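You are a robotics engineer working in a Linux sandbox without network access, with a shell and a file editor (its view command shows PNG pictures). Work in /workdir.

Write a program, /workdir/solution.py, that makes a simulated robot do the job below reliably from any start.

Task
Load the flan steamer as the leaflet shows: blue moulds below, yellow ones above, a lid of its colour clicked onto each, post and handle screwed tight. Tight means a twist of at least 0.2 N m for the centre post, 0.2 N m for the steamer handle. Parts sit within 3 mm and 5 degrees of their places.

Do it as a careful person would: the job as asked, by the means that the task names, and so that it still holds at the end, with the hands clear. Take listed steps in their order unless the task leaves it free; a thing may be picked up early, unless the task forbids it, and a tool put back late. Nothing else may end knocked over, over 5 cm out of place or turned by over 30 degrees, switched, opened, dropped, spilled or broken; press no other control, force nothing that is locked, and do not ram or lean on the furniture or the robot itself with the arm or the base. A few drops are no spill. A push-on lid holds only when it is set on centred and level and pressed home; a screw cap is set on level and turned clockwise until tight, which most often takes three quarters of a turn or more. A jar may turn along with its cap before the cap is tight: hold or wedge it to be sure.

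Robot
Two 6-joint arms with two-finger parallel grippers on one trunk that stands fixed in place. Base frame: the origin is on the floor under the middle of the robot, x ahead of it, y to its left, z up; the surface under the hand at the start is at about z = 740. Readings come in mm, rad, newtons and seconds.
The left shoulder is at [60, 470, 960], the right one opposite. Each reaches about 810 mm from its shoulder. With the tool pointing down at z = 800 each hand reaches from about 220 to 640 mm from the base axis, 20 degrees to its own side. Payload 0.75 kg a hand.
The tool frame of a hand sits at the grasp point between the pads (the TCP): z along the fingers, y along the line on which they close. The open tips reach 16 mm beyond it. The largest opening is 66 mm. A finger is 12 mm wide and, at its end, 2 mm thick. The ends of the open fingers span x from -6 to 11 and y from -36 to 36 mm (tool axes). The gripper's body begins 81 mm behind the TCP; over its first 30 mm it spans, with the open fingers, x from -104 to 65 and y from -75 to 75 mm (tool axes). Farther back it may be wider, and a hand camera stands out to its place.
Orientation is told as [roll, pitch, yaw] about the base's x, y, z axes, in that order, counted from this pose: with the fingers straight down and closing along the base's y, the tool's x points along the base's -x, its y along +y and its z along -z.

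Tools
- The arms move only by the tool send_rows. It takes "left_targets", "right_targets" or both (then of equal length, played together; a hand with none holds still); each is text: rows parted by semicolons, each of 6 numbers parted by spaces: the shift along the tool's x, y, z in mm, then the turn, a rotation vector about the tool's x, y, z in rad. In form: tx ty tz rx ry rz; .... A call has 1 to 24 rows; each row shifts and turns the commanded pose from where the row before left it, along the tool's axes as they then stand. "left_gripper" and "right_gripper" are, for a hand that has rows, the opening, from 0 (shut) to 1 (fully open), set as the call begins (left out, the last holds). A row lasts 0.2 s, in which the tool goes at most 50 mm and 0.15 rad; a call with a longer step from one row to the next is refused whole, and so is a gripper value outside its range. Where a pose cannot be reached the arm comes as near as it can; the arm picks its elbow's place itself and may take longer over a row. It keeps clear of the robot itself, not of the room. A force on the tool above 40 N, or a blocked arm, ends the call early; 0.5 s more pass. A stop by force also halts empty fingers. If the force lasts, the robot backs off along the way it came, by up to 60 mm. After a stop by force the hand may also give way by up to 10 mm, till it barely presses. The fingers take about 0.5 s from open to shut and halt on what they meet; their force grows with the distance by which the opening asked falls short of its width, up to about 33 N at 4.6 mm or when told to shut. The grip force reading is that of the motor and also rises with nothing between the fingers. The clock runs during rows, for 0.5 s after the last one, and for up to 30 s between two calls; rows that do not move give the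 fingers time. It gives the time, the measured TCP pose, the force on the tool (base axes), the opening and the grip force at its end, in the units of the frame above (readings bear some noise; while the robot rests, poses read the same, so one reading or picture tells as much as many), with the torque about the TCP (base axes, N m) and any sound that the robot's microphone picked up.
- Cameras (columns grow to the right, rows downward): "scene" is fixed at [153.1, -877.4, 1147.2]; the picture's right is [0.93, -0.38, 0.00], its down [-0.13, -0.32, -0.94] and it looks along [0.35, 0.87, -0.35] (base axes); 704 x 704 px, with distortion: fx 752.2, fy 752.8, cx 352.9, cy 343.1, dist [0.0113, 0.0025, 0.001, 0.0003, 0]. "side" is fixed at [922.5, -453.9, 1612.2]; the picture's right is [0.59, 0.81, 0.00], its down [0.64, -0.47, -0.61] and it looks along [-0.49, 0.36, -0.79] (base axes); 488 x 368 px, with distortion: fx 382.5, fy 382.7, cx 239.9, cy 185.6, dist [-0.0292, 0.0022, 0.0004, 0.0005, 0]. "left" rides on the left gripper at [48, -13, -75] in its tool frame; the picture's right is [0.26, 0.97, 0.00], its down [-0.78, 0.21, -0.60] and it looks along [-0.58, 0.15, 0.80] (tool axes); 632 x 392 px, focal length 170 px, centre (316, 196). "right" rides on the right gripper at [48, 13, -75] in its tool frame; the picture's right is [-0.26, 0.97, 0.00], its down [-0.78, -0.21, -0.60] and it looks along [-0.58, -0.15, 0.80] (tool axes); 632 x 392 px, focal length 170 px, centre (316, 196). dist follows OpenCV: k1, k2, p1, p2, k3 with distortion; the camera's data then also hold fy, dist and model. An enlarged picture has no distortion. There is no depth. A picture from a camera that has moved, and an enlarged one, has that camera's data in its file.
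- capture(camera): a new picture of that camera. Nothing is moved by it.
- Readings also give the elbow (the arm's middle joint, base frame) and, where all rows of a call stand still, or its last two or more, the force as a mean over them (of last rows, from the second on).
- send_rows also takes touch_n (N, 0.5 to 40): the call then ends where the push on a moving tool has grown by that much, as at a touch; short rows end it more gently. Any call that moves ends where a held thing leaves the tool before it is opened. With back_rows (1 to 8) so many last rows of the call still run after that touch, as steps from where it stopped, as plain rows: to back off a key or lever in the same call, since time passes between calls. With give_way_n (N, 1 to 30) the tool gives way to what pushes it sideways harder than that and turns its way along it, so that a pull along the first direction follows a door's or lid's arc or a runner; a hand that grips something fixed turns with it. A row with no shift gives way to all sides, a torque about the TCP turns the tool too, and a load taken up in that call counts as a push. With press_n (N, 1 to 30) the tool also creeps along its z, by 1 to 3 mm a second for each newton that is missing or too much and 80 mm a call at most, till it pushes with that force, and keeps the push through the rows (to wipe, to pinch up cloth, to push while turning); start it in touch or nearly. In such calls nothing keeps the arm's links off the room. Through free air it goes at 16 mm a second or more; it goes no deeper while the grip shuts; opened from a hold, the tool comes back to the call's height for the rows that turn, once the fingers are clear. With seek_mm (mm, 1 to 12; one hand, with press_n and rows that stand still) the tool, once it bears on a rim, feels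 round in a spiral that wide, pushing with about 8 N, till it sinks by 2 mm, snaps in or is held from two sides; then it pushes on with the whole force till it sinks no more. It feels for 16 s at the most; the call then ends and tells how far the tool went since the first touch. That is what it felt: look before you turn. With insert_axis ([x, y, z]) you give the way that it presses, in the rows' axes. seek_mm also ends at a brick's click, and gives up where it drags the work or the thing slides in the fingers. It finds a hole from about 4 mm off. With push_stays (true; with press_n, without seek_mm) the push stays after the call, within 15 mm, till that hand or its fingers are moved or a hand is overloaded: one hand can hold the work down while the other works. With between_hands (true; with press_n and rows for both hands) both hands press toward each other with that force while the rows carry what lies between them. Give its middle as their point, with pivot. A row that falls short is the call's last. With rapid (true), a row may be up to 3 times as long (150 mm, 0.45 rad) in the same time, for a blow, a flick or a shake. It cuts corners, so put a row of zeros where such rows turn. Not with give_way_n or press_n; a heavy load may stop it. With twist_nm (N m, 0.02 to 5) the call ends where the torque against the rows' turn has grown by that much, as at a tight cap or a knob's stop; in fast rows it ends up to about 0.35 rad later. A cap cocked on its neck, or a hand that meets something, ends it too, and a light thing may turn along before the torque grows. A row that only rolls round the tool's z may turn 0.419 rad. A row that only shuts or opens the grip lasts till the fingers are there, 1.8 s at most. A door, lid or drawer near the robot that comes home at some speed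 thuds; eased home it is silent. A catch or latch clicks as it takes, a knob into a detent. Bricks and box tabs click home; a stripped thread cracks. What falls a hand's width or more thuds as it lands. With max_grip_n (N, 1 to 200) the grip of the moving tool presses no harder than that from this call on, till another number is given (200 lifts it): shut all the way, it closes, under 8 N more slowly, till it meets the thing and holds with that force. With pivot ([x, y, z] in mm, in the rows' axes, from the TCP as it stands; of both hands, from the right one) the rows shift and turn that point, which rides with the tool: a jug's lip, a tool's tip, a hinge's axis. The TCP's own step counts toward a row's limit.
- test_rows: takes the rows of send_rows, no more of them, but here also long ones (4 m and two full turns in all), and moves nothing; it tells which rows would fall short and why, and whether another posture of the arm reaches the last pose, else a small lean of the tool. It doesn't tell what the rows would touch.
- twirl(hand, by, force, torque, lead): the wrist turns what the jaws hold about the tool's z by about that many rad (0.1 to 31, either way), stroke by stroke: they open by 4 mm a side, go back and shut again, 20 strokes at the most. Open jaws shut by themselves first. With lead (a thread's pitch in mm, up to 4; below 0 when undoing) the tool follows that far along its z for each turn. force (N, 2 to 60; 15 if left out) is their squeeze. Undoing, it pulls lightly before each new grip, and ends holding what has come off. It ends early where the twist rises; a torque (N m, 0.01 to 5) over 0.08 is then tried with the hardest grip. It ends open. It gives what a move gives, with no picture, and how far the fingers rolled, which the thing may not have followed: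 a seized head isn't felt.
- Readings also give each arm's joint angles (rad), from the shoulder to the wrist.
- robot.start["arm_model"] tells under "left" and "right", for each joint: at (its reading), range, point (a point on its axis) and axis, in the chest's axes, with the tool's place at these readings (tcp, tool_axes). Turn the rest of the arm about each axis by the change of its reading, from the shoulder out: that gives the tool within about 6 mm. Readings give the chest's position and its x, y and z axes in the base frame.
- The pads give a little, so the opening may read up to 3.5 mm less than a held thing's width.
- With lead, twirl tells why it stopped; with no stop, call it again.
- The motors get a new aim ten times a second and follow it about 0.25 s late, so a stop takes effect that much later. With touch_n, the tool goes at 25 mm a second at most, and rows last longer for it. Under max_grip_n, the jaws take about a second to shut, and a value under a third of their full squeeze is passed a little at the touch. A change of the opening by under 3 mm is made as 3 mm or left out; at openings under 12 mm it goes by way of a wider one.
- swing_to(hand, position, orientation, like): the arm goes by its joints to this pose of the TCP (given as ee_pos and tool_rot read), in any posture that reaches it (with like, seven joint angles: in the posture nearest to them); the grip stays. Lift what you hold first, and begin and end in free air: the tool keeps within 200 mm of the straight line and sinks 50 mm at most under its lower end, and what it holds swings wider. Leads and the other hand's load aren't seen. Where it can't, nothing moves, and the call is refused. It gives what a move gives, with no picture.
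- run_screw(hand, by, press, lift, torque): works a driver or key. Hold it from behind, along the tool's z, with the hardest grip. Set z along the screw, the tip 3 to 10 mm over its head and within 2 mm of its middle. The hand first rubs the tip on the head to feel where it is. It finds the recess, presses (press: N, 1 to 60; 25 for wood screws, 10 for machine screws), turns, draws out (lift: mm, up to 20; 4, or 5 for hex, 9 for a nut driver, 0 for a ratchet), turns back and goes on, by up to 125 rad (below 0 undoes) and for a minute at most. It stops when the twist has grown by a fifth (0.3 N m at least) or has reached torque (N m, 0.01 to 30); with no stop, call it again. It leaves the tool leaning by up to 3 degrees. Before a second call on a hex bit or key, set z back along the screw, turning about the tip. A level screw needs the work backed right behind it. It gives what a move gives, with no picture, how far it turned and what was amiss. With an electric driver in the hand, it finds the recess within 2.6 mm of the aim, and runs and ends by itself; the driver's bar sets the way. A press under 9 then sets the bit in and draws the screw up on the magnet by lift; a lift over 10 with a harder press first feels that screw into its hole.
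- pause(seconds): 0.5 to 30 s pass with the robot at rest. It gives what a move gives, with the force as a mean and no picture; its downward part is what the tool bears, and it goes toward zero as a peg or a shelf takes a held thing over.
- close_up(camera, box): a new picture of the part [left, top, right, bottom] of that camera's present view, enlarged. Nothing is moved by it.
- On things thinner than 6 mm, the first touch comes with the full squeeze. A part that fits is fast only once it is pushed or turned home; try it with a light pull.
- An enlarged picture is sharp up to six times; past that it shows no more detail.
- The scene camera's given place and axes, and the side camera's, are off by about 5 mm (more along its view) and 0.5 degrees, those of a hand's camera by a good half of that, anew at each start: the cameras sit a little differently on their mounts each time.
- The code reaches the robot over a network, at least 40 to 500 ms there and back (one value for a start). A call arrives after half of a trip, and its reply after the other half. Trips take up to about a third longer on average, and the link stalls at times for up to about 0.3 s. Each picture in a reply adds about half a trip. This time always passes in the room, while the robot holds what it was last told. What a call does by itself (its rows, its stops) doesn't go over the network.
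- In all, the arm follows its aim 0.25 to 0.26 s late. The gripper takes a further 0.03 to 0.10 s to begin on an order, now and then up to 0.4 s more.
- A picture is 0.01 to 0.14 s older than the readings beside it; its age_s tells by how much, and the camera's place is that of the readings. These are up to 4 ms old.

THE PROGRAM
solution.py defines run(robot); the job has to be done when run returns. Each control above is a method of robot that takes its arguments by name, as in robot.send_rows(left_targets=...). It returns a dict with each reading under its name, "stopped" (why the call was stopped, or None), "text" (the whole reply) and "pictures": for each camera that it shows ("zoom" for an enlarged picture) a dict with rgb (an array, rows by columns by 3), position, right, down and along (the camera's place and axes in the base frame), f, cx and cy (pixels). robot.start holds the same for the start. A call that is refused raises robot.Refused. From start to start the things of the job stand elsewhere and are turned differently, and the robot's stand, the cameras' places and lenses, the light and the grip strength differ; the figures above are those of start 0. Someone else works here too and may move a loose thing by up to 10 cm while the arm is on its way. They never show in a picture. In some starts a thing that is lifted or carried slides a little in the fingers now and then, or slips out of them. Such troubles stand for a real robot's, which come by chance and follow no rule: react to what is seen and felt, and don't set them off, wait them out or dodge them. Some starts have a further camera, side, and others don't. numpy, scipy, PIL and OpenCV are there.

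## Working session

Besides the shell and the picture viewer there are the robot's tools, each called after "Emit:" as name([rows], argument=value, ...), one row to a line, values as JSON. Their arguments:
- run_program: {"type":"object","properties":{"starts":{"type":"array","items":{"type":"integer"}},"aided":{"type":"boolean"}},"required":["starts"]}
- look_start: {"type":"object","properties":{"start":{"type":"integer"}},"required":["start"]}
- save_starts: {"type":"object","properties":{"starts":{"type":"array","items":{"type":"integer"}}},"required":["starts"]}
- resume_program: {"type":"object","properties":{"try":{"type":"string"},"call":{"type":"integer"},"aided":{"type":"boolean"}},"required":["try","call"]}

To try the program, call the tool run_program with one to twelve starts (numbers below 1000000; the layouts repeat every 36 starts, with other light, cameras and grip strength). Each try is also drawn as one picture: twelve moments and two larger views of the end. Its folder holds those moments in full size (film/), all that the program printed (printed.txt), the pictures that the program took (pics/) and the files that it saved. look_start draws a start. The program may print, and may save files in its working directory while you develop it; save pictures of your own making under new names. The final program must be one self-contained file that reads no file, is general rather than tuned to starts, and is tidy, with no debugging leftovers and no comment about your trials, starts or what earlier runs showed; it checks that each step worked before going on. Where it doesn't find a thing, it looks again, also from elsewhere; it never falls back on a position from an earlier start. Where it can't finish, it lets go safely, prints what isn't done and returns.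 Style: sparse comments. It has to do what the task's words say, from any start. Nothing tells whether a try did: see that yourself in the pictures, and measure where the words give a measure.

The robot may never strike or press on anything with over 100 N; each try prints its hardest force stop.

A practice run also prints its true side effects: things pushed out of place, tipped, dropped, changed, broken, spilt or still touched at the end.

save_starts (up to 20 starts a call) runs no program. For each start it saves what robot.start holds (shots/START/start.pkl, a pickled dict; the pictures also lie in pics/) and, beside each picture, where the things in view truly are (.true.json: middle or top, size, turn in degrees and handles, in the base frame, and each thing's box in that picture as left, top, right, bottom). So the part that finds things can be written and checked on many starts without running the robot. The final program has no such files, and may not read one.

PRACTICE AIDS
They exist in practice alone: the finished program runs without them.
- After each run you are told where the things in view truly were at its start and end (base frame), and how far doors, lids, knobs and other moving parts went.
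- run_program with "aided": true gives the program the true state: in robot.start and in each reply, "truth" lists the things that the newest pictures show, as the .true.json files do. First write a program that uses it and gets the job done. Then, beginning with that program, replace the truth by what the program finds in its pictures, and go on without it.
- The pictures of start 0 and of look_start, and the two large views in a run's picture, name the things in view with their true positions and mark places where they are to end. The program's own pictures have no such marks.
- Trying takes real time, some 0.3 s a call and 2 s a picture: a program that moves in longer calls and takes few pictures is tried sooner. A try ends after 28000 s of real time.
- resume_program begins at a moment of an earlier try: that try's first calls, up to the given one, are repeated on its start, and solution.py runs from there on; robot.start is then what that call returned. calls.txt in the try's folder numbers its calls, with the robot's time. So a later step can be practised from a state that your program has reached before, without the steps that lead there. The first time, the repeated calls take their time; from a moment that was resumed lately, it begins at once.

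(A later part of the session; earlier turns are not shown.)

```bash
cd /workdir; cat dev/p4_job.py
```

```text
# ---------------------------------------------------------------- the job

TILTS = np.array([15, 10, 20, 5, 25, 0, 30, 35, 40, 45, 47.5, 50, 52.5, 55, -15, -25, -35, -45]) * DEG
LYING, LYING_TILTS = 82 * DEG, np.array([90, 75, 105, 60, 120, -90, -75, -105, -60, -120]) * DEG
TURNS = np.arange(72) * 5 * DEG
COSTS = (1.15, 2.0, 4.0, 12.0)
NUDGES = [np.zeros(3), *(polar(r, a) for r, n in ((1.8, 6), (3.6, 10)) for a in np.arange(n) * 2 * np.pi / n)]
STOREYS = (("blue", POST_KIND), ("yellow", HANDLE_KIND))
FULL_KIND = Kind("full steamer", Shape((AXIS, (86, 0, "steel", 86, 158, "steel", 63, 174, "steel", 0, 174))), 0)
TIGHT = 0.24  # N m, with some to spare
FREE_RUN = 17.5  # rad of thread before a screw comes near its seat
DRAG = 0.8 * DEG  # how far a rack turns along as the screw on it gets tight


def grasp_of(kind, tilt, turn=0.0):
    """The hand's pose in the frame of the thing that it pinches; a far mould is taken nearer to the fingertips."""
    R, far = tool_axes(turn, tilt), kind in MOULD_KINDS.values() and 49 * DEG < tilt < 56 * DEG
    return frame(kind.pinch * UP - R @ (kind.pad + [0, 0, 4.5 * far]), R)


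def about(point, angle):
    return upright(point, angle) @ frame(-point)


class Seat:
    """A place for a thing: on a part of the steamer or, with no base, on the table."""

    def __init__(self, kind, base, at, axes=np.eye(3)):
        self.kind, self.base, self.at, self.axes = kind, base, np.array(at, float), axes

    def pose(self, turn=0.0):
        pose = (self.base.pose if self.base else np.eye(4)) @ frame(self.at, self.axes @ rot(turn * UP))
        on_stud = self.base and self.kind in (RACK_KIND, *SCREWS)
        return upright(pose[:3, 3], yaw_of(pose)) if on_stud else pose

    def root(self):
        """The rack or pan by which the seat is found."""
        thing = self.base
        while thing.kind not in (RACK_KIND, PAN_KIND):
            thing = thing.base
        return thing

    def surroundings(self, margin):
        root, spot = self.root(), self.pose()[:3, 3]
        points = apply(root.pose, block((-84, -84, 0), (84, 84, 0), 14))
        return points[(np.hypot(*(points - spot).T[:2]) < 72 + margin)
                      & (np.hypot(*(points - root.at).T[:2]) < 85 + margin)]

    def takes(self, pose, across=2.6, up=2.6, lean=5 * DEG):
        off = inv(self.pose()) @ pose
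        return apart(off[:3, 3], (0, 0)) < across and abs(off[2, 3]) < up and lean_of(off) < lean


class Job(Bench):
    handle_ready, scene, alarms, flaws = False, None, 0, ()

    # ---- planning

    def fits(self, arm, hand, thing, pose, base, margin):
        """Whether the open hand can come down to this pose, where it holds the thing, and rise again."""
        if arm.stretch(hand) > REACH + 11:
            return False
        kind, there = thing.kind, Thing(thing.kind, pose)
        others = self.around(hand[:3, 3], thing, within=420)
        fingers = apply(hand, hand_cloud(kind.gape)[len(HAND_BODY):])
        body = np.r_[apply(hand, HAND_BODY), arm.forearm(hand)]
        in_room = (body @ [1, 0, -0.4] + 0.4 * TABLE < max(pose[0, 3] + 20, 650)).all()  # the leaflet leans back
        return (in_room and body[:, 1].max() < max(pose[1, 3] + 90, 700)
                and (body[:, ::2] > PLINTH + arm.berth).any(1).all()
                and headroom(body, pillars([*others, there]), margin) > margin / 2
                and headroom(fingers, pillars(t for t in others if t is not base), margin / 3) > 0.5
                and arm.reaches(hand) and arm.reaches(raised(hand, thing.shape.height - kind.pinch + 48), 7))

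    def posture(self, arm, thing, pose, grasp, base=None):
        """The cost and the angle of the easiest turn of the grasp about the thing's axis."""
        hands = np.array([pose @ upright((0, 0, 0), turn) @ grasp for turn in TURNS])
        easy = tool_axes(arm.bearing(pose[:3, 3]), 15 * DEG)
        costs = np.arccos(np.clip(((hands[:, :3, :3] * easy).sum((1, 2)) - 1) / 2, -1, 1)) + 3 * np.abs(hands[:, 2, 1])
        order = [k for k in np.argsort(costs) if abs(hands[k, 2, 1]) < 0.22 and hands[k, 2, 2] < -0.5]
        for margin, extra in ((14, 0), (6, 1.0)):
            for k in order:
                if self.fits(arm, hands[k], thing, pose, base, margin):
                    return costs[k] + extra + max(arm.stretch(hands[k]) - 550, 0) / 150, TURNS[k]
        return np.inf, None

    def turn_at(self, arm, thing, seat, grasp):
        turn = self.posture(arm, thing, seat.pose(), grasp, seat.base)[1]
        if turn is None:
            raise Trouble(f"the {thing.kind.name} can't be set down with this grasp")
        return turn

    def plan(self, thing, seats, most, tilts=TILTS):
        """The best (arm, grasp, seat) that takes the thing straight to one of the seats below this cost, or None."""
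        best = most, None
        for arm in self.arms:
            for tilt in tilts:
                if abs(tilt - TILTS[0]) >= best[0]:
                    continue
                cost, turn = self.posture(arm, thing, thing.level(), grasp_of(thing.kind, tilt))
                for seat in seats if cost < best[0] else ():
                    total = cost + self.posture(arm, thing, seat.pose(), grasp_of(thing.kind, tilt), seat.base)[0]
                    if total < best[0]:
                        best = total, (arm, grasp_of(thing.kind, tilt, turn), seat)
        return best[1]

    def handy(self, thing, pose):
        """Whether the thing is easy to take, even past the full steamer; standing, by the arm nearest the pan."""
        self.things.append(Thing(FULL_KIND, self.pan.pose))
        point, tilts = (self.pan.at, (15, 25, 35)) if lean_of(pose) < 45 * DEG else (pose[:3, 3], (50, 55))
        arm = self.nearest_arm(point)
        easy = all(any(self.posture(arm, thing, frame(polar(extra, arm.bearing(pose[:3, 3]))) @ pose,
                                    grasp_of(thing.kind, tilt * DEG))[0] < 0.8 for tilt in tilts)
                   for extra in (20, 0))
        self.things.pop()
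        return easy

    def spare_seats(self, thing, lying, picky=True):
        """Free places on the table, the best first, if `picky` handy ones; lying, the foot points toward the arm."""
        columns, shape = pillars(t for t in self.things if t is not thing)[1:], thing.shape
        spots, tried = block((300, -420 if lying else -200 if picky else -344, TABLE), (600, 620, TABLE), 12), []
        room = (np.linalg.norm(spots[:, None, :2] - columns[:, :2], axis=2) - columns[:, 2]).min(1)
        room -= max(shape.radius, shape.height / 2 * lying)
        for k in np.argsort(np.linalg.norm(spots[:, :2] - thing.at[:2], axis=1) + 15 * np.maximum(55 - room, 0)):
            if room[k] > 14 and all(apart(spots[k], spot) > 35 for spot in tried):
                tried.append(spots[k])
                for swing in (0, 0.55, -0.55)[:1 + 2 * lying]:
                    R = rot(polar(LYING * lying, self.nearest_arm(spots[k]).bearing(spots[k]) + swing + np.pi / 2))
                    foot = spots[k] - R[:, 2] * [1, 1, 0] * shape.height / 2 - (shape.outline @ R[2]).min() * UP
                    if not picky or self.handy(thing, frame(foot, R)):
                        yield Seat(thing.kind, None, foot, R)

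    # ---- moving a thing

    def take_hold(self, arm, thing, grasp, look):
        kind = thing.kind
        clear = thing.cloud()[:, 2].max() - apply(thing.pose @ grasp, TIP)[2] + 8
        self.travel(arm, raised(thing.level() @ grasp, clear + 30), kind.gape)
        look(30)
        if thing.base is None:
            self.review(arm)
        for _ in range(3):
            arm.move(raised(thing.pose @ grasp, clear), pace=20)
            look(6)
            if apart(apply(arm.hand, TIP), apply(thing.pose @ grasp, TIP)) < 2.5:
                break
        arm.move(thing.pose @ grasp, pace=20)
        if arm.hand[2, 3] > (thing.pose @ grasp)[2, 3] + 6:  # the fingertips bear on something
            arm.move(raised(arm.hand, 2), free=False)

    def close(self, arm, thing):
        arm.grip(0, 2)
        log("gripped", thing.kind.name, arm.width, arm.reply[arm.name + "_gripper_force"])  #D
        if abs(arm.width - thing.kind.width) > 5.5:
            words = f"the fingers missed the {thing.kind.name}"
            raise Trouble(words) if thing.base else self.doubt(thing, words)

    def pick(self, arm, thing, grasp, learn=True):
        self.take_hold(arm, thing, grasp, lambda search: self.sight(arm, thing, search, learn))
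        self.close(arm, thing)
        held = inv(arm.hand) @ thing.pose
        thing.held = frame((0, -apply(held, thing.kind.pinch * UP)[1], 0)) @ held
        arm.load, thing.floor = thing, None
        arm.move(raised(arm.hand, 25), pace=15)
        self.sight_load(arm, arm.view(thing.cloud(8, arm.hand @ thing.held)))

    def bring(self, arm, seat):
        """Takes the load to just above the seat; gives the function that tells the hand's pose for a height."""
        thing = arm.load
        turn = self.turn_at(arm, thing, seat, inv(thing.held))
        goal = lambda height: raised(seat.pose(turn), height) @ inv(thing.held)
        self.travel(arm, goal(18 + thing.kind.engage if seat.base else 55), focus=thing.held[:3, 3])
        return goal

    def look_at_seat(self, arm, seat, search, touching=False):
        thing, root = arm.load, seat.root()
        view = arm.view(np.r_[seat.surroundings(search), thing.cloud(5, arm.hand @ thing.held)])
        seen = self.sight_load(arm, view)
        if thing.kind is not RACK_KIND:
            self.sight_family(arm, view, root, search, steady=len(self.family(root)) > 3 and not touching)
        elif search > 10 and self.pan_change(self.scene) > 0.08 * 3 ** self.alarms:  # a rack hides its seat
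            self.alarms += 1
            raise self.astray(arm, "the steamer has been moved")
        log("   off", difference(thing.pose, seat.pose())[:5] * [1, 1, 1, 57, 57])  #D
        return seen

    def insert(self, arm, seat):
        thing, engage, rack, askew = arm.load, arm.load.kind.engage, arm.load.kind is RACK_KIND, 0
        goal = self.bring(arm, seat)
        self.look_at_seat(arm, seat, 30)
        for _ in range(4):
            arm.move(goal(engage + 4), pace=12, focus=thing.held[:3, 3])
            self.look_at_seat(arm, seat, 3)
            if seat.takes(thing.pose, 0.9, engage + 8, 2 * DEG):
                break
        for k, nudge in enumerate(NUDGES if rack else NUDGES[:7]):
            if k:
                arm.move(raised(arm.hand, 3), frame(nudge) @ goal(engage + 3), pace=8, focus=thing.held[:3, 3])
            for _ in range(2):
                arm.move(frame(nudge) @ goal(max(engage - 8, -2)), pace=6, focus=thing.held[:3, 3], free=False)
                miss = (arm.hand @ thing.held)[:3, 3] - seat.pose()[:3, 3]
                log("   down", k, miss, arm.reply[arm.name + "_wrist_force"])  #D
                if miss[2] < engage - 2.8 or k or apart(miss, nudge) < 0.8:
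                    break
                nudge = -miss * [1, 1, 0]
            if miss[2] < engage - 2.8:
                if engage > 8:
                    arm.move(frame(nudge) @ goal(-2), pace=8, focus=thing.held[:3, 3], free=False)
                if not self.look_at_seat(arm, seat, 3, True) and thing.kind in SCREWS:
                    break
                if seat.takes(thing.pose, 4, 3, 6 * DEG):
                    return
                arm.move(raised(arm.hand, engage + 3), pace=8, focus=thing.held[:3, 3])
                self.look_at_seat(arm, seat, 3)
                askew += 1
                if rack and askew > 1:
                    break
        words = f"the {thing.kind.name} doesn't go into its place"
        raise self.astray(arm, words) if rack else Trouble(words)

    def let_go(self, arm, thing):
        arm.load = None
        arm.grip(thing.kind.gape, 2)
        arm.move(raised(arm.hand, thing.shape.height - thing.kind.pinch + 40), pace=15)

    def set_aside(self, arm, lying, *planned):
        thing = arm.load
        for seat in chain(planned, self.spare_seats(thing, lying), self.spare_seats(thing, lying, picky=False)):
            if self.posture(arm, thing, seat.pose(), inv(thing.held))[1] is not None:
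                goal = self.bring(arm, seat)
                self.sight_load(arm, arm.view(thing.cloud(8, arm.hand @ thing.held)))
                self.review(arm)
                self.touch_down(arm, goal)
                thing.pose, thing.floor = arm.hand @ thing.held, TABLE if lean_of(seat.pose()) < DEG else None
                return self.let_go(arm, thing)
        self.touch_down(arm, lambda height, hand=arm.hand: raised(hand, height - headroom(
            thing.cloud(0, hand @ thing.held), pillars(t for t in self.things if t is not thing), 0)))
        thing.pose = arm.hand @ thing.held
        self.forget(thing)
        self.let_go(arm, thing)

    @staticmethod
    def touch_down(arm, goal):
        """Lowers the load in steps until the hand stays behind."""
        for height in (7, 1, -4, -9, -14):
            arm.move(goal(height), pace=12, focus=arm.load.held[:3, 3], free=height > 5)
            log("   touch", height, arm.hand[2, 3] - goal(0)[2, 3], arm.reply[arm.name + "_wrist_force"])  #D
            if height < 5 and arm.hand[2, 3] - goal(height)[2, 3] > 2.8:
                break

    def relay(self, thing, most, lying=False):
        """Stands or lays a thing where it can be taken better; tells whether there was a way to, below this cost."""
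        tilts = [tilt for tilt in (LYING_TILTS if lying else TILTS) if any(
            self.posture(arm, thing, thing.level(), grasp_of(thing.kind, tilt))[0] < most for arm in self.arms)]
        for seat in self.spare_seats(thing, lying) if tilts else ():
            plan = self.plan(thing, [seat], most, tilts)
            if plan:
                arm, grasp, _ = plan
                log("RELAY", thing.kind.name, thing.at, arm.name, seat.at, "lean", lean_of(thing.level()) / DEG, "lying" * lying, "tilt", np.arctan2(np.hypot(*grasp[:2, 2]), -grasp[2, 2]) / DEG)  #D
                self.tune(arm)
                self.pick(arm, thing, grasp)
                self.set_aside(arm, lying, seat)
                return True
        return False

    def bring_forward(self, handle):
        """The handle's stand may lie where the full steamer bars the way to it."""
        if handle.floor and not self.handy(handle, handle.level()):
            any(self.relay(handle, most) for most in COSTS)
        self.handle_ready = True

    # ---- the steps

    def mount(self, seats):
        """Puts one more loose thing into one of the seats."""
        kind = seats[0].kind
        for thing in self.loose(kind):
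            for seat in seats:
                if seat.takes(thing.pose, 3.5, 3.5) and kind not in LID_KINDS.values():
                    return self.adopt(thing, seat)
        shoulder = self.nearest_arm(self.pan.at).shoulder
        thing = max(self.loose(kind), key=lambda t: apart(t.at, shoulder) + 1e4 * (t.floor is None))
< truncated lines 284-330 >
... 3] - before[:3, 3], arm.reply[arm.name + "_wrist_force"], arm.snapped)  #D
            except Stopped:
                arm.sync()
                arm.move(before, pace=8, free=False)
            arm.push(-2 * UP, lid.kind.pad)
            if arm.snapped:
                return self.adopt(lid, seat)
            arm.load = lid
            arm.move(raised(before, 10), pace=10)
        raise Trouble(f"the {lid.kind.name} didn't click")

    def check(self, arm, thing, seat):
        """Looks whether the thing that was let go sits in its seat."""
        view, rack = arm.view(np.r_[seat.surroundings(12), thing.cloud(5)]), thing.kind is RACK_KIND
        if not rack:
            self.sight_family(arm, view, seat.root(), 4)
        guess = seat.pose(yaw_of(thing.pose) - yaw_of(seat.pose()))
        spread = (2, 1.5, 0.008, 0.03) if thing.kind in SCREWS else (3, 3, 0.03, 0.03)
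        fit = self.fit(view, thing, guess, spread=spread, search=4, search_yaw=0.35 * rack)
        show("check " + thing.kind.name, fit)  #D
        log("   placed", difference(fit.pose, guess) * [1, 1, 1, 57, 57, 57])  #D
        if not (fit.good(0.4 if thing.kind in SCREWS else 0.55) and seat.takes(fit.pose, 4 + 2 * rack, 4, 6 * DEG)):
            self.forget(thing)
            raise Trouble(f"the {thing.kind.name} doesn't sit in its place")
        thing.pose = fit.pose
        self.adopt(thing, seat)

    @staticmethod
    def adopt(thing, seat):
        """Counts the thing as a part of the steamer; a mould has some play in its ring."""
        pose = seat.pose(yaw_of(thing.pose) - yaw_of(seat.pose()))
        play = (thing.at - pose[:3, 3]) * [1, 1, 0] * (thing.kind in MOULD_KINDS.values())
        sunk = (LID_REST - LID_HOME) * UP * (thing.kind in LID_KINDS.values())
        thing.pose = frame(play / max(np.linalg.norm(play) / PLAY, 1) - sunk) @ pose
        thing.base, thing.home, thing.floor = seat.base, seat.at, None
        if thing.kind is RACK_KIND:
            thing.floor = TABLE + BOSS + (HUB + POST_HEAD) * (seat.base.kind is POST_KIND)

    def unseated(self, arm, moulds):
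        """Those of a rack's moulds that, with their lids, aren't seen in their rings from any side."""
        for swing in (0, 0.7, -0.7):
            rack = moulds[0].base if moulds else None
            if rack and self.look_from(arm, rack.at, rack.at[2] - TABLE + 263, swing):
                view = arm.view(np.r_[rack.cloud(15), rack.cloud(15) + 65 * UP])
                whole = self.fit_family(view, rack, 20)
                change = whole.pose @ inv(rack.pose) if whole.good(0.3) else np.eye(4)
                fits = [self.fit_group(view, t, change @ t.pose, (1.5, 1.5, 0.01, 0.001), 3) for t in moulds]
                for t, fit in zip(moulds, fits): show("inspect " + t.kind.name, fit)  #D
                moulds = [t for t, fit in zip(moulds, fits) if not fit.good(0.6, 40)]
        return moulds

    def stroke(self, thing, least):
        """An arm and a tilt with which the thing can be turned about its axis, and half the angle of a stroke."""
        pose = upright(thing.at)
        for half in [h for h in (2.75, 1.4, 1.0, 0.7, 0.5, 0.3) if h >= least or h == 0.3]:
            for tilt in np.array([0] if half > 2 else [5, 10, 15, 20, 25, 30, 35]) * DEG:
                for arm in sorted(self.arms, key=lambda arm: apart(arm.shoulder, thing.at)):
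                    hands = [pose @ grasp_of(thing.kind, tilt, arm.bearing(thing.at) + part * half)
                             for part in (1, -1, 0.5, -0.5, 0)]
                    if all(self.fits(arm, hand, thing, pose, thing.base, 6) for hand in hands):
                        return arm, tilt, half
        raise Trouble(f"no hand can turn the {thing.kind.name}")

    def swing(self, arm, axis, angle, width=None, **options):
        """Turns the hand about an upright axis, anticlockwise."""
        n = int(abs(angle) / 0.135) + 1
        poses = [about(axis, angle * (k + 1) / n) @ arm.hand for k in range(n)]
        arm.move(*poses, width=width, free=width is not None, **options)

    def align(self, rack):
        """Turns the rack, by its hub or by a lid's knob, to stand to the pan's ears as the leaflet shows."""
        arm = self.nearest_arm(rack.at)
        self.tune(arm)
        self.look_from(arm, rack.at, 330)
        view = arm.view(np.r_[rack.cloud(20), self.pan.cloud(22)])
        self.sight_family(arm, view, rack, 20)
        self.pan.pose = upright(self.pan.at, self.heading(view))
        angle, members = wrap(yaw_of(self.pan.pose) + DRAG - yaw_of(rack.pose), 120 * DEG), self.family(rack)
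        log("ALIGN", angle / DEG, rack.trims)  #D
        if abs(angle) < (2 + 0.8 * rack.trims) * DEG or rack.trims > 4:
            if abs(angle) > 5 * DEG:
                print(f"A rack stands turned by {abs(angle) / DEG:.0f} degrees from the leaflet's picture.")
            rack.aligned_with, rack.trims = len(members), 0
            return
        rack.trims += 1
        knobs = [t for t in members if t.kind in LID_KINDS.values()]
        if knobs:
            thing = min(knobs, key=lambda t: apart(t.at, arm.shoulder))
            tilt, (_, turn) = min(((tilt, self.posture(arm, thing, thing.pose, grasp_of(thing.kind, tilt), thing.base))
                                   for tilt in TILTS[:8]), key=lambda option: option[1][0])
            if turn is None:
                raise Trouble("no hand can turn the rack")
            angle = np.clip(angle, -0.3, 0.3)
        else:
            thing, (arm, tilt, half) = rack, self.stroke(rack, 0.5)
            angle = np.clip(angle, -2 * half, 2 * half)
            turn = arm.bearing(rack.at) - angle / 2 - yaw_of(rack.pose)
        look = lambda search: self.sight_family(arm, arm.view(rack.cloud(search + 5)), rack, search)
        self.take_hold(arm, thing, grasp_of(thing.kind, tilt, turn), look)
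        goal, slack = yaw_of(rack.pose) + angle, 0.0
        self.close(arm, thing)
        for _ in range(5):
            self.swing(arm, rack.at, angle + slack)
            self.carry_along(rack, about(rack.at, angle * (abs(angle) > 0.07)) @ rack.pose)
            look(4)
            angle, before = wrap(goal - yaw_of(rack.pose)), angle
            log("   left to turn", angle / DEG)  #D
            if abs(angle) < 0.9 * DEG:
                break
            slack = (slack + np.sign(angle) * 1.8 * DEG * (angle / before > 0.7)) * (angle / before > 0)
        self.let_go(arm, thing)

    def tighten(self, screw):
        """Runs the post or the handle down its thread stroke by stroke, then twists it tight in small steps."""
        rack, kind = screw.base, screw.kind
        arm, tilt, half = self.stroke(screw, 0)
        log("TIGHTEN", arm.name, tilt / DEG, half)  #D
        self.tune(arm)

        def look(search):
            self.sight_family(arm, arm.view(np.r_[rack.cloud(search), screw.cloud(5)]), rack, search)
            screw.pose = upright(screw.at, yaw_of(screw.pose))

        def turn_to(spin, width=None, pace=0.41, **options):
            """Spin counts anticlockwise from the arm's own bearing."""
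            if tilt == 0:
                return arm.roll(arm.side * arm.q[5] - spin, width, pace, **options)
            now = wrap(azimuth_of(arm.hand) - arm.bearing(screw.at))
            poses = [upright(screw.at) @ grasp_of(kind, tilt, arm.bearing(screw.at) + s)
                     for s in np.linspace(now, spin, int(abs(spin - now) / min(pace, 0.135)) + 2)[1:]]
            arm.move(*poses, width=width, free=width is not None, **options)

        self.take_hold(arm, screw, grasp_of(kind, tilt, arm.bearing(screw.at) - yaw_of(screw.pose)), look)
        gape, limit = kind.width + 13, screw.turned + 2.5 * FREE_RUN
        while screw.turned < limit and not screw.tight:
            turn_to(half, gape)
            self.close(arm, screw)
            screw.turned += 2 * half
            turn_to(-half, pace=0.41 if screw.turned < FREE_RUN else 0.05, twist_nm=0.11)
            log("   stroke", screw.turned, arm.q[5], arm.reply[arm.name + "_ft_torque"], arm.hand[:3, 3] - screw.at, arm.reply["stopped"])  #D
            if arm.reply["stopped"] or arm.twist > 0.7 * TIGHT:
                arm.grip(gape)
                arm.sync()
                turn_to(min(half, 1.0), gape)
                self.close(arm, screw)
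                screw.tight = self.twist_home(arm, screw, tilt)
            arm.grip(gape)
        screw.home = HUB * UP
        screw.pose = upright(apply(rack.pose, screw.home), yaw_of(screw.pose))
        self.let_go(arm, screw)
        if not screw.tight:
            raise Trouble(f"the {kind.name} doesn't get tight")
        self.flaws += tuple(self.unseated(arm, [t for t in self.things if t.base is rack and t is not screw]))

    def twist_home(self, arm, screw, tilt):
        """The post is twisted harder, so that it doesn't turn on with the upper rack when the handle gets tight."""
        twists, wanted = [0.0], TIGHT + (0.17 if screw.kind is POST_KIND else 0.05)
        while len(twists) < 17 and np.mean(twists[-2:]) < wanted:
            if tilt == 0:
                arm.roll(0.045)
            else:
                self.swing(arm, screw.at, -0.045, twist=-min(max(twists), wanted))
            twists.append(arm.twist)
            log("   twist", arm.twist, arm.reply[arm.name + "_wrist_force"], *peek(self))  #D
        log("   twists", np.round(twists[1:], 2).tolist())  #D
        return np.convolve(twists, [0.5, 0.5]).max() >= TIGHT

    def sitter(self, seat):
        return next((t for t in self.all(seat.kind) if t.base is seat.base
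                     and apart(t.at, seat.pose()[:3, 3]) < 20), None)

    def to_do(self):
        """The first step of the leaflet that is not done: its words, and the call that takes it."""
        base, height = self.pan, BOSS
        for colour, screw_kind in STOREYS:
            seats = [Seat(RACK_KIND, base, height * UP)]
            rack = self.sitter(seats[0])
            if rack:
                seats = [Seat(MOULD_KINDS[colour], rack, ring) for ring in RINGS]
                if all(map(self.sitter, seats)):
                    seats = [Seat(LID_KINDS[colour], self.sitter(seat), LID_REST * UP) for seat in seats]
                if all(map(self.sitter, seats)):
                    seats = [Seat(screw_kind, rack, (HUB + THREAD) * UP)]
                if rack.aligned_with < len(self.family(rack)) in (1, 7):
                    return "turning the rack", self.align, rack
            free = [seat for seat in seats if not self.sitter(seat)]
            if free:
                return f"setting a {free[0].kind.name} in its place", self.mount, free
            base, height = self.sitter(seats[0]), POST_HEAD
            if not base.tight:
                return f"tightening the {screw_kind.name}", self.tighten, base
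            if not self.handle_ready and self.loose(HANDLE_KIND):
                return "bringing the handle within reach", self.bring_forward, self.loose(HANDLE_KIND)[0]
        return None

    def recover(self, trouble=None):
        """Frees the hands after a step that went wrong; a load is stood on the table."""
        for arm, other in (self.arms, self.arms[::-1]):
            if arm in self.parked and not arm.load:
                continue
            thing = arm.load
            if thing and arm.width < 0.6 * thing.kind.width:
                thing.pose, arm.load = arm.hand @ thing.held, None
                self.forget(thing)
            if not arm.load and arm.width > 6:
                arm.grip(arm.width + 14, 2)
            if arm.path([raised(arm.hand, 45)], 15) and (arm.load or arm.reserve < 16):
                arm.sync()
                if arm.hand[2, 3] < TABLE + 200:
                    arm.move(raised(arm.hand, 45), pace=15)
            else:
                arm.untwist()
            if arm.load:
                self.sight_load(arm, arm.view(thing.cloud(12, arm.hand @ thing.held)))
                if isinstance(trouble, Astray):  # the load waits to one side while the free hand finds the steamer
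                    self.bring(arm, Seat(thing.kind, None, (440, 480 * arm.side, TABLE + 110)))
                    self.parked.append(arm)
                    self.seek_pan(other)
                self.set_aside(arm, lean_of(inv(thing.held) @ frame(R=DOWN)) > 58 * DEG)
        bare = [t for t in self.things if t.base and t.kind in MOULD_KINDS.values() and len(self.family(t)) == 1]
        if isinstance(trouble, Astray) and bare and self.seek_pan(self.nearest_arm(self.pan.at)):
            for mould in self.unseated(self.nearest_arm(self.pan.at), bare):
                self.forget(mould)

    def work(self):
        """Gives None when all is done, else the step at which it gave up."""
        words, setbacks, trouble, known = "finding the parts", 0, None, {kind: kind.count for kind in KINDS}
        while setbacks < 30:
            try:
                if trouble:
                    self.recover(trouble)
                if self.missing(PAN_KIND):
                    self.survey()
                for kind in KINDS:
                    if len(self.all(kind)) < known[kind]:
                        self.search(kind)
                    known[kind] = len(self.all(kind))
                mark(self, words)  #D
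                if not self.to_do():
                    return None
                words, step, subject = self.to_do()
                if step == self.mount and not self.loose(subject[0].kind):
                    self.search(subject[0].kind)
                    if not self.loose(subject[0].kind):
                        return f"{words} (none was found)"
                step(subject)
                trouble = None
            except Exception as error:
                print(f"While {words}: {error}.")
                log("TROUBLE", error, "" if isinstance(error, (Trouble, self.robot.Refused)) else __import__("traceback").format_exc())  #D
                setbacks, trouble = setbacks + 1, error
            for arm in self.arms:
                arm.reserve = (max(arm.reserve, 0) + 8) % 32 if isinstance(trouble, Short) else 0
        return words

    def withdraw(self):
        """Takes both hands clear; a load that is left is set down first."""
        for attempt in range(3):
            try:
                if attempt or any(arm.load for arm in self.arms):
                    self.recover()
                for arm in self.arms:
                    if arm not in self.parked:
                        self.park(arm)
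                return
            except Exception as error:
                print(f"While withdrawing: {error}.")


def run(robot):
    job = Job(robot)
    undone = job.work()
    job.withdraw()
    lacking = [f"a {mould.kind.name} with its lid isn't seen in its ring" for mould in job.flaws]
    lacking += [f"{undone}, and all that follows"] if undone else []
    print(f"Not done: {'; '.join(lacking)}." if lacking else "The steamer is loaded.")
```

```bash
cd /workdir; sed -n 278,335p dev/p4_job.py; cat dev/hp.py; cat dev/dry.py
```

```text
        for thing in self.loose(kind):
            for seat in seats:
                if seat.takes(thing.pose, 3.5, 3.5) and kind not in LID_KINDS.values():
                    return self.adopt(thing, seat)
        shoulder = self.nearest_arm(self.pan.at).shoulder
        thing = max(self.loose(kind), key=lambda t: apart(t.at, shoulder) + 1e4 * (t.floor is None))
        lean, handy = lean_of(thing.level()), self.handy(thing, thing.level())
        for reserve, most in product(sorted({self.left.reserve, 0, -8, -16}, reverse=True), COSTS):
            self.left.reserve = self.right.reserve = reserve
            plan = lean < 30 * DEG and self.plan(thing, seats, most)
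            if plan:
                break
            if (thing.floor is None or not handy) and self.relay(thing, most):
                return
            if most > 3 and lean > 45 * DEG and LYING in kind.leans and not handy and self.relay(thing, most, True):
                return
        else:
            raise self.doubt(thing, f"the {kind.name} can't be taken where it lies")
        arm, grasp, seat = plan
        log("MOUNT", kind.name, thing.at, arm.name, "tilt", np.arcsin(-grasp[2, 0]) / DEG, seat.at, "reserve", reserve)  #D
        self.tune(arm)
        if kind is RACK_KIND:
            self.look_at_stud(arm, thing, grasp, seat)
        self.pick(arm, thing, grasp, learn=kind is not RACK_KIND)
        arm.snapped = False
        self.insert(arm, seat)
        if kind in LID_KINDS.values():
            self.click_on(arm, seat)
            return self.let_go(arm, thing)
        thing.pose = arm.hand @ thing.held
        self.let_go(arm, thing)
        self.check(arm, thing, seat)

    def look_at_stud(self, arm, rack, grasp, seat):
        """Looks with the empty hand from where it will hold the rack, which then hides the stud."""
        turn, root = self.turn_at(arm, rack, seat, grasp), seat.root()
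        for height, search in ((STUD + 50, 30), (STUD + 10, 4)):
            self.travel(arm, raised(seat.pose(turn) @ grasp, height), FULL_WIDTH)
            self.sight_family(arm, arm.view(root.cloud(search + 5)), root, search, learn=True)
        self.scene = self.overview()

    def click_on(self, arm, seat):
        """Presses the held lid until it clicks."""
        lid = arm.load
        for attempt in range(3):
            if attempt:
                self.insert(arm, seat)
            before, arm.load = arm.hand, None
            try:
                for force in (8, 15, 21, 26, 30, 33):
                    if not arm.snapped:
                        arm.push(-force * UP, lid.kind.pad)
                        log("   press", force, arm.hand[:3, 3] - before[:3, 3], arm.reply[arm.name + "_wrist_force"], arm.snapped)  #D
            except Stopped:
                arm.sync()
                arm.move(before, pace=8, free=False)
            arm.push(-2 * UP, lid.kind.pad)
            if arm.snapped:
import json,sys
exec(open('dry.py').read().split("if __name__")[0])
from PIL import Image
np.set_printoptions(linewidth=200,suppress=True,precision=1)
job=make(26); job.things=[t for t in job.things if t.kind in (PAN_KIND,STAND_KIND)]
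for n in ('396_zoom','633_zoom','650_zoom'):
    p='../runs/047_start206/pics/'+n; j=json.load(open(p+'.json')); j['rgb']=np.array(Image.open(p+'.png').convert('RGB'))
    v=View(j,frame(j['position'],np.transpose([j[k] for k in('right','down','along')])))
    ray=v.pose[:3,:3]@np.array([(316-j['cx'])/j['f'],(196-j['cy'])/j['f'],1]); seed=v.pose[:3,3]+ray*(TABLE+15-v.pose[2,3])/ray[2]
    s,f,t=job.recognise(v,Thing(HANDLE_KIND,np.eye(4)),seed,True); print(n,seed,round(s,2),f.pose[:3,3],f.pose[:3,2]*100)
print([(t.kind.name,t.at,yaw_of(t.pose)/DEG) for t in job.things])
import sys,pickle,time
for f in ('p1_vision.py','p2_arm.py','p3_task.py','p4_job.py'): exec(open(f).read())
from layouts import layout
log=record=show=mark=lambda *a,**k:None
class R: pass
def make(n):
    r=R(); r.start=pickle.load(open(f'../shots/{n}/start.pkl','rb')); job=Job(r); cnt={'flan mould':0,'flan lid':0}
    for t in layout(n):
        c=t['centre']; k={'steamer pan':PAN_KIND,'flan rack':RACK_KIND,'centre post':POST_KIND}.get(t['name'])
        if k is None:
            cnt[t['name']]+=1; k=(MOULD_KINDS if 'mould' in t['name'] else LID_KINDS)[['blue','yellow'][cnt[t['name']]%2]]
        z=STAND_TOP if k is POST_KIND else TABLE
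        job.things.append(Thing(k,upright((c[0],c[1],z),(t['yaw']+90)*DEG*(k is RACK_KIND)),z))
        if k is POST_KIND:
            h=np.array([c[0],c[1],z])+polar(81,t['yaw']*DEG); job.things+=[Thing(HANDLE_KIND,upright(h),z),Thing(STAND_KIND,upright([*h[:2],TABLE],t['yaw']*DEG+np.pi))]
    pass
    return job
def dry(n):
    job=make(n); out=[]; st={}
    def pick(arm,thing,grasp,learn=True):
        thing.held,arm.load=inv(grasp),thing; st['t']=thing; thing.floor=None; st['hand']=thing.level()@grasp
        out.append('%s:%s%d/%d'%(thing.kind.name.split()[-1][:1].upper(),arm.name[0],round(np.arcsin(-grasp[2,0])/DEG),wrap(azimuth_of(st['hand'])-arm.bearing(thing.at))/DEG))
    def insert(arm,seat):
        t=arm.load; turn=job.posture(arm,t,seat.pose(),inv(t.held),seat.base)[1]; t.pose=seat.pose(turn); out[-1]+='>%d'%(wrap(azimuth_of(t.pose@inv(t.held))-arm.bearing(t.at))/DEG); arm.load=None; st['pose']=t.pose
    def aside(arm,lying,*seats):
        t=arm.load; t.pose=next(iter(seats)).pose(); t.floor=TABLE; arm.load=None; out[-1]+='>T(%d,%d)'%tuple(t.at[:2])
    def check(arm,t,seat): t.pose=st['pose']; job.adopt(t,seat)
    def align(r):
        r.aligned_with=len(job.family(r))
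        if r.aligned_with>1: return
        a,t,h=job.stroke(r,0.5); r.pose=upright(r.at); out.append('[%s%d,%.1f]'%(a.name[0],t/DEG+.5,h))
    def tighten(s):
        s.pose=upright(apply(s.base.pose,HUB*UP)); a,t,h=job.stroke(s,0); s.tight=True; out.append('[%s%d,%.1f]'%(a.name[0],t/DEG+.5,h))
    no=lambda *a,**k:None
    job.pick,job.insert,job.set_aside,job.check,job.align,job.tighten=pick,insert,aside,check,align,tighten
    job.tune=job.look_at_stud=job.let_go=no; job.click_on=lambda arm,seat: check(arm,st['t'],seat)
    t0=time.time()
    try:
        while job.to_do() and len(out)<40:
            w,step,sub=job.to_do(); step(sub)
    except Trouble as e: out.append('FAIL '+str(e))
    print(n,'%.0fs'%(time.time()-t0),*out,flush=True)
if __name__=='__main__':
    for n in sys.argv[1:]: dry(int(n))
```

```bash
cd /workdir; sed -n 1,165p dev/p1_vision.py
```

```text
"""Loads the flan steamer: racks, moulds, lids, centre post and handle. Lengths in mm, angles in rad."""
from itertools import chain, product

import cv2
import numpy as np
from numpy.linalg import inv

UP = np.array([0.0, 0.0, 1.0])
TABLE = 740.0
DEG = np.pi / 180


# ---------------------------------------------------------------- geometry

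def rot(vector):
    return cv2.Rodrigues(np.asarray(vector, float))[0]


def rotvec(R):
    skew = np.array([R[2, 1] - R[1, 2], R[0, 2] - R[2, 0], R[1, 0] - R[0, 1]]) / 2
    sine, cosine = np.linalg.norm(skew), (np.trace(R) - 1) / 2
    if sine < 1e-6:
        return skew if cosine > 0 else cv2.Rodrigues(np.ascontiguousarray(R))[0].ravel()
    return skew / sine * np.arctan2(sine, cosine)


def frame(position=(0, 0, 0), R=np.eye(3)):
    T = np.eye(4)
    T[:3, :3], T[:3, 3] = R, position
    return T


def upright(position, yaw=0.0):
    return frame(position, rot([0, 0, yaw]))


def apply(T, points):
    return np.asarray(points, float) @ T[:3, :3].T + T[:3, 3]


def nudged(T, step):
    return frame(T[:3, 3] + step[:3], rot(step[3:]) @ T[:3, :3])


def difference(A, B):
    return np.r_[A[:3, 3] - B[:3, 3], rotvec(A[:3, :3] @ B[:3, :3].T)]


def raised(T, height):
    return frame(T[:3, 3] + height * UP, T[:3, :3])


def orthonormal(M):
    u, _, v = np.linalg.svd(np.asarray(M, float))
    return u @ v


def polar(radius, angle, z=0.0):
    return np.array([radius * np.cos(angle), radius * np.sin(angle), z])


def wrap(angle, period=2 * np.pi):
    return (angle + period / 2) % period - period / 2


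def yaw_of(T):
    return np.arctan2(T[1, 0] - T[0, 1], T[0, 0] + T[1, 1])


def lean_of(T):
    return np.arccos(np.clip(T[2, 2], -1, 1))


def apart(a, b):
    return float(np.hypot(a[0] - b[0], a[1] - b[1]))


# ---------------------------------------------------------------- shapes of the parts

# Look of each material: log(R/G), log(B/G), and darkness.
LOOKS = {"table": (0.33, -0.30, 0), "blue": (-0.62, 0.55, 0), "yellow": (0.22, -1.35, 0), "red": (0.95, -0.1, 0),
         "cream": (0.07, -0.12, 0), "steel": (0.04, -0.05, 0), "dark": (0.03, -0.03, -1.1),
         "cocoa": (0.32, -0.28, 0), "custard": (0.11, -0.45, 0), "mirror": (0.2, -0.2, 0)}
MATERIALS = list(LOOKS)
LOOK = np.array(list(LOOKS.values()))
MIRROR = MATERIALS.index("mirror")


class Shape:
    """Turned solids; a profile lists r, z, material, r, z, ..., r, z. `slack`: how far they are from round."""

    def __init__(self, *profiles, slack=0.4):
        faces, self.slack = [], slack
        for centre, p in profiles:
            faces += [(*centre[:2], p[i], p[i + 1], p[i + 3], p[i + 4], MATERIALS.index(p[i + 2]))
                      for i in range(0, len(p) - 2, 3)]
        self.faces = np.array(faces, float)
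        circles = np.unique(np.r_[self.faces[:, [0, 1, 2, 3]], self.faces[:, [0, 1, 4, 5]]], axis=0)
        self.circles = circles[circles[:, 2] > 0]
        self.radius = (np.hypot(self.circles[:, 0], self.circles[:, 1]) + self.circles[:, 2]).max()
        self.height = self.faces[:, [3, 5]].max()
        self.outline = np.array([polar(r, a, z) for x, y, r, z in self.circles if x == y == 0
                                 for a in np.linspace(0, 2 * np.pi, 24 if r > 40 else 12, endpoint=False)])

    def cast(self, eye, rays):
        """Distance to the first face that each ray meets, and its material."""
        cx, cy, r0, z0, r1, z1, material = self.faces.T
        dx, dy, dz = rays.T[:, :, None]
        ox, oy, flat = eye[0] - cx, eye[1] - cy, z0 == z1
        slope = (r1 - r0) / np.where(flat, 1, z1 - z0)
        re = r0 + slope * (eye[2] - z0)
        with np.errstate(all="ignore"):
            a = dx * dx + dy * dy - (slope * dz) ** 2
            b = ox * dx + oy * dy - re * slope * dz
            root = np.sqrt(b * b - a * (ox * ox + oy * oy - re * re))
            t = (z0 - eye[2]) / dz
            r = np.hypot(ox + t * dx, oy + t * dy)
            best = np.where(flat & (t > 0) & ((r - r0) * (r - r1) <= 0), t, np.inf)
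            for t in ((-b - root) / a, (-b + root) / a):
                z = eye[2] + t * dz
                best = np.where(~flat & (t > 0) & ((z - z0) * (z - z1) <= 0) & (t < best), t, best)
        return best.min(1), material[best.argmin(1)].astype(int)

    def contours(self, eye, spacing):
        """Points and tangents on all circles and on the outlines of all cones."""
        points, tangents = [], []
        for cx, cy, r, z in self.circles:
            a = np.linspace(0, 2 * np.pi, int(np.clip(2 * np.pi * r / spacing, 10, 130)), endpoint=False)
            points.append(np.c_[cx + r * np.cos(a), cy + r * np.sin(a), np.full(len(a), z)])
            tangents.append(np.c_[-np.sin(a), np.cos(a), 0 * a])
        for cx, cy, r0, z0, r1, z1, _ in self.faces:
            if z1 - z0 < 2 * spacing:
                continue
            cosine = (r0 + (r1 - r0) / (z1 - z0) * (eye[2] - z0)) / max(apart(eye, (cx, cy)), 1e-6)
            if abs(cosine) < 1:
                for a in np.arctan2(eye[1] - cy, eye[0] - cx) + np.arccos(cosine) * np.array([-1, 1]):
                    low, high = polar(r0, a, z0) + [cx, cy, 0], polar(r1, a, z1) + [cx, cy, 0]
                    n = int((z1 - z0) / spacing)
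                    points.append(low + (np.arange(n)[:, None] + 0.5) / n * (high - low))
                    tangents.append(np.tile((high - low) / np.linalg.norm(high - low), (n, 1)))
        return np.concatenate(points), np.concatenate(tangents)


AXIS = (0, 0)
RING_RADIUS, PLATE, HUB = 52.0, 3.0, 20.0
BOSS, POST_HEAD, STUD, MOULD_HEIGHT = 18.0, 68.0, 31.0, 45.0
RINGS = [polar(RING_RADIUS, a * DEG, PLATE) for a in (0, 120, 240)]
HOLES = [polar(r, (a + b) * DEG, PLATE) for a in (60, 180, 300)
         for r, b in ((35, 0), (52, 0), (69, 0), (69, 13), (69, -13))]
PAN = Shape((AXIS, (88, 0, "red", 97, 6, "red", 97, 23, "red", 96, 24, "red", 91.7, 24, "red", 91, 6, "cream",
                    24, 6, "mirror", 22, BOSS, "steel", 4, BOSS, "mirror", 4, 47.8, "mirror", 3, 49, "steel", 0, 49)))
RACK = Shape((AXIS, (82, 0.8, "mirror", 82, PLATE, "steel", 11, PLATE, "steel", 11, HUB, "steel", 0, HUB)),
             *[(c, (27.5, PLATE, "steel", 27.5, 9, "steel", 24.8, 9, "steel", 24.3, PLATE)) for c in RINGS],
             *[(c, (3.9, PLATE + 0.05, "dark", 0, PLATE + 0.05)) for c in HOLES])
MOULDS = {colour: Shape((AXIS, (0, 0, colour, 21, 0, colour, 22.6, 2, colour, 27.6, 42.4, "mirror", 28, 42.4, "mirror",
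                                28, MOULD_HEIGHT, "steel", 26.4, MOULD_HEIGHT, filling, 25.5, 36, filling, 0, 36)))
          for colour, filling in (("blue", "cocoa"), ("yellow", "custard"))}
LIDS = {colour: Shape((AXIS, (0, 0, colour, 31.3, 0, colour, 31.3, 5.8, colour, 30.4, 8.6, colour, 7, 10.5, "dark",
                              8.5, 22.5, "dark", 6.6, 24.9, "dark", 0, 24.9))) for colour in ("blue", "yellow")}
POST = Shape((AXIS, (9, 0, "mirror", 9, 52, "mirror", 14.7, 52, "mirror", 14.7, 67, "steel", 14.2, POST_HEAD, "steel",
                     4, POST_HEAD, "mirror", 4, 98, "mirror", 3, 99, "steel", 0, 99)))
HANDLE = Shape((AXIS, (9, 0, "mirror", 9, 49.5, "dark", 9.5, 49.5, "dark", 17.7, 56.3, "dark", 17.7, 70, "dark",
                       12.4, 75, "dark", 0, 76)), slack=0.9)
STAND = Shape(*[((x, 0), (30, 0, "table", 30, 14, "table", 4, 14, "mirror", 4, 28, "steel", 0, 28)) for x in (0, 81)])
```

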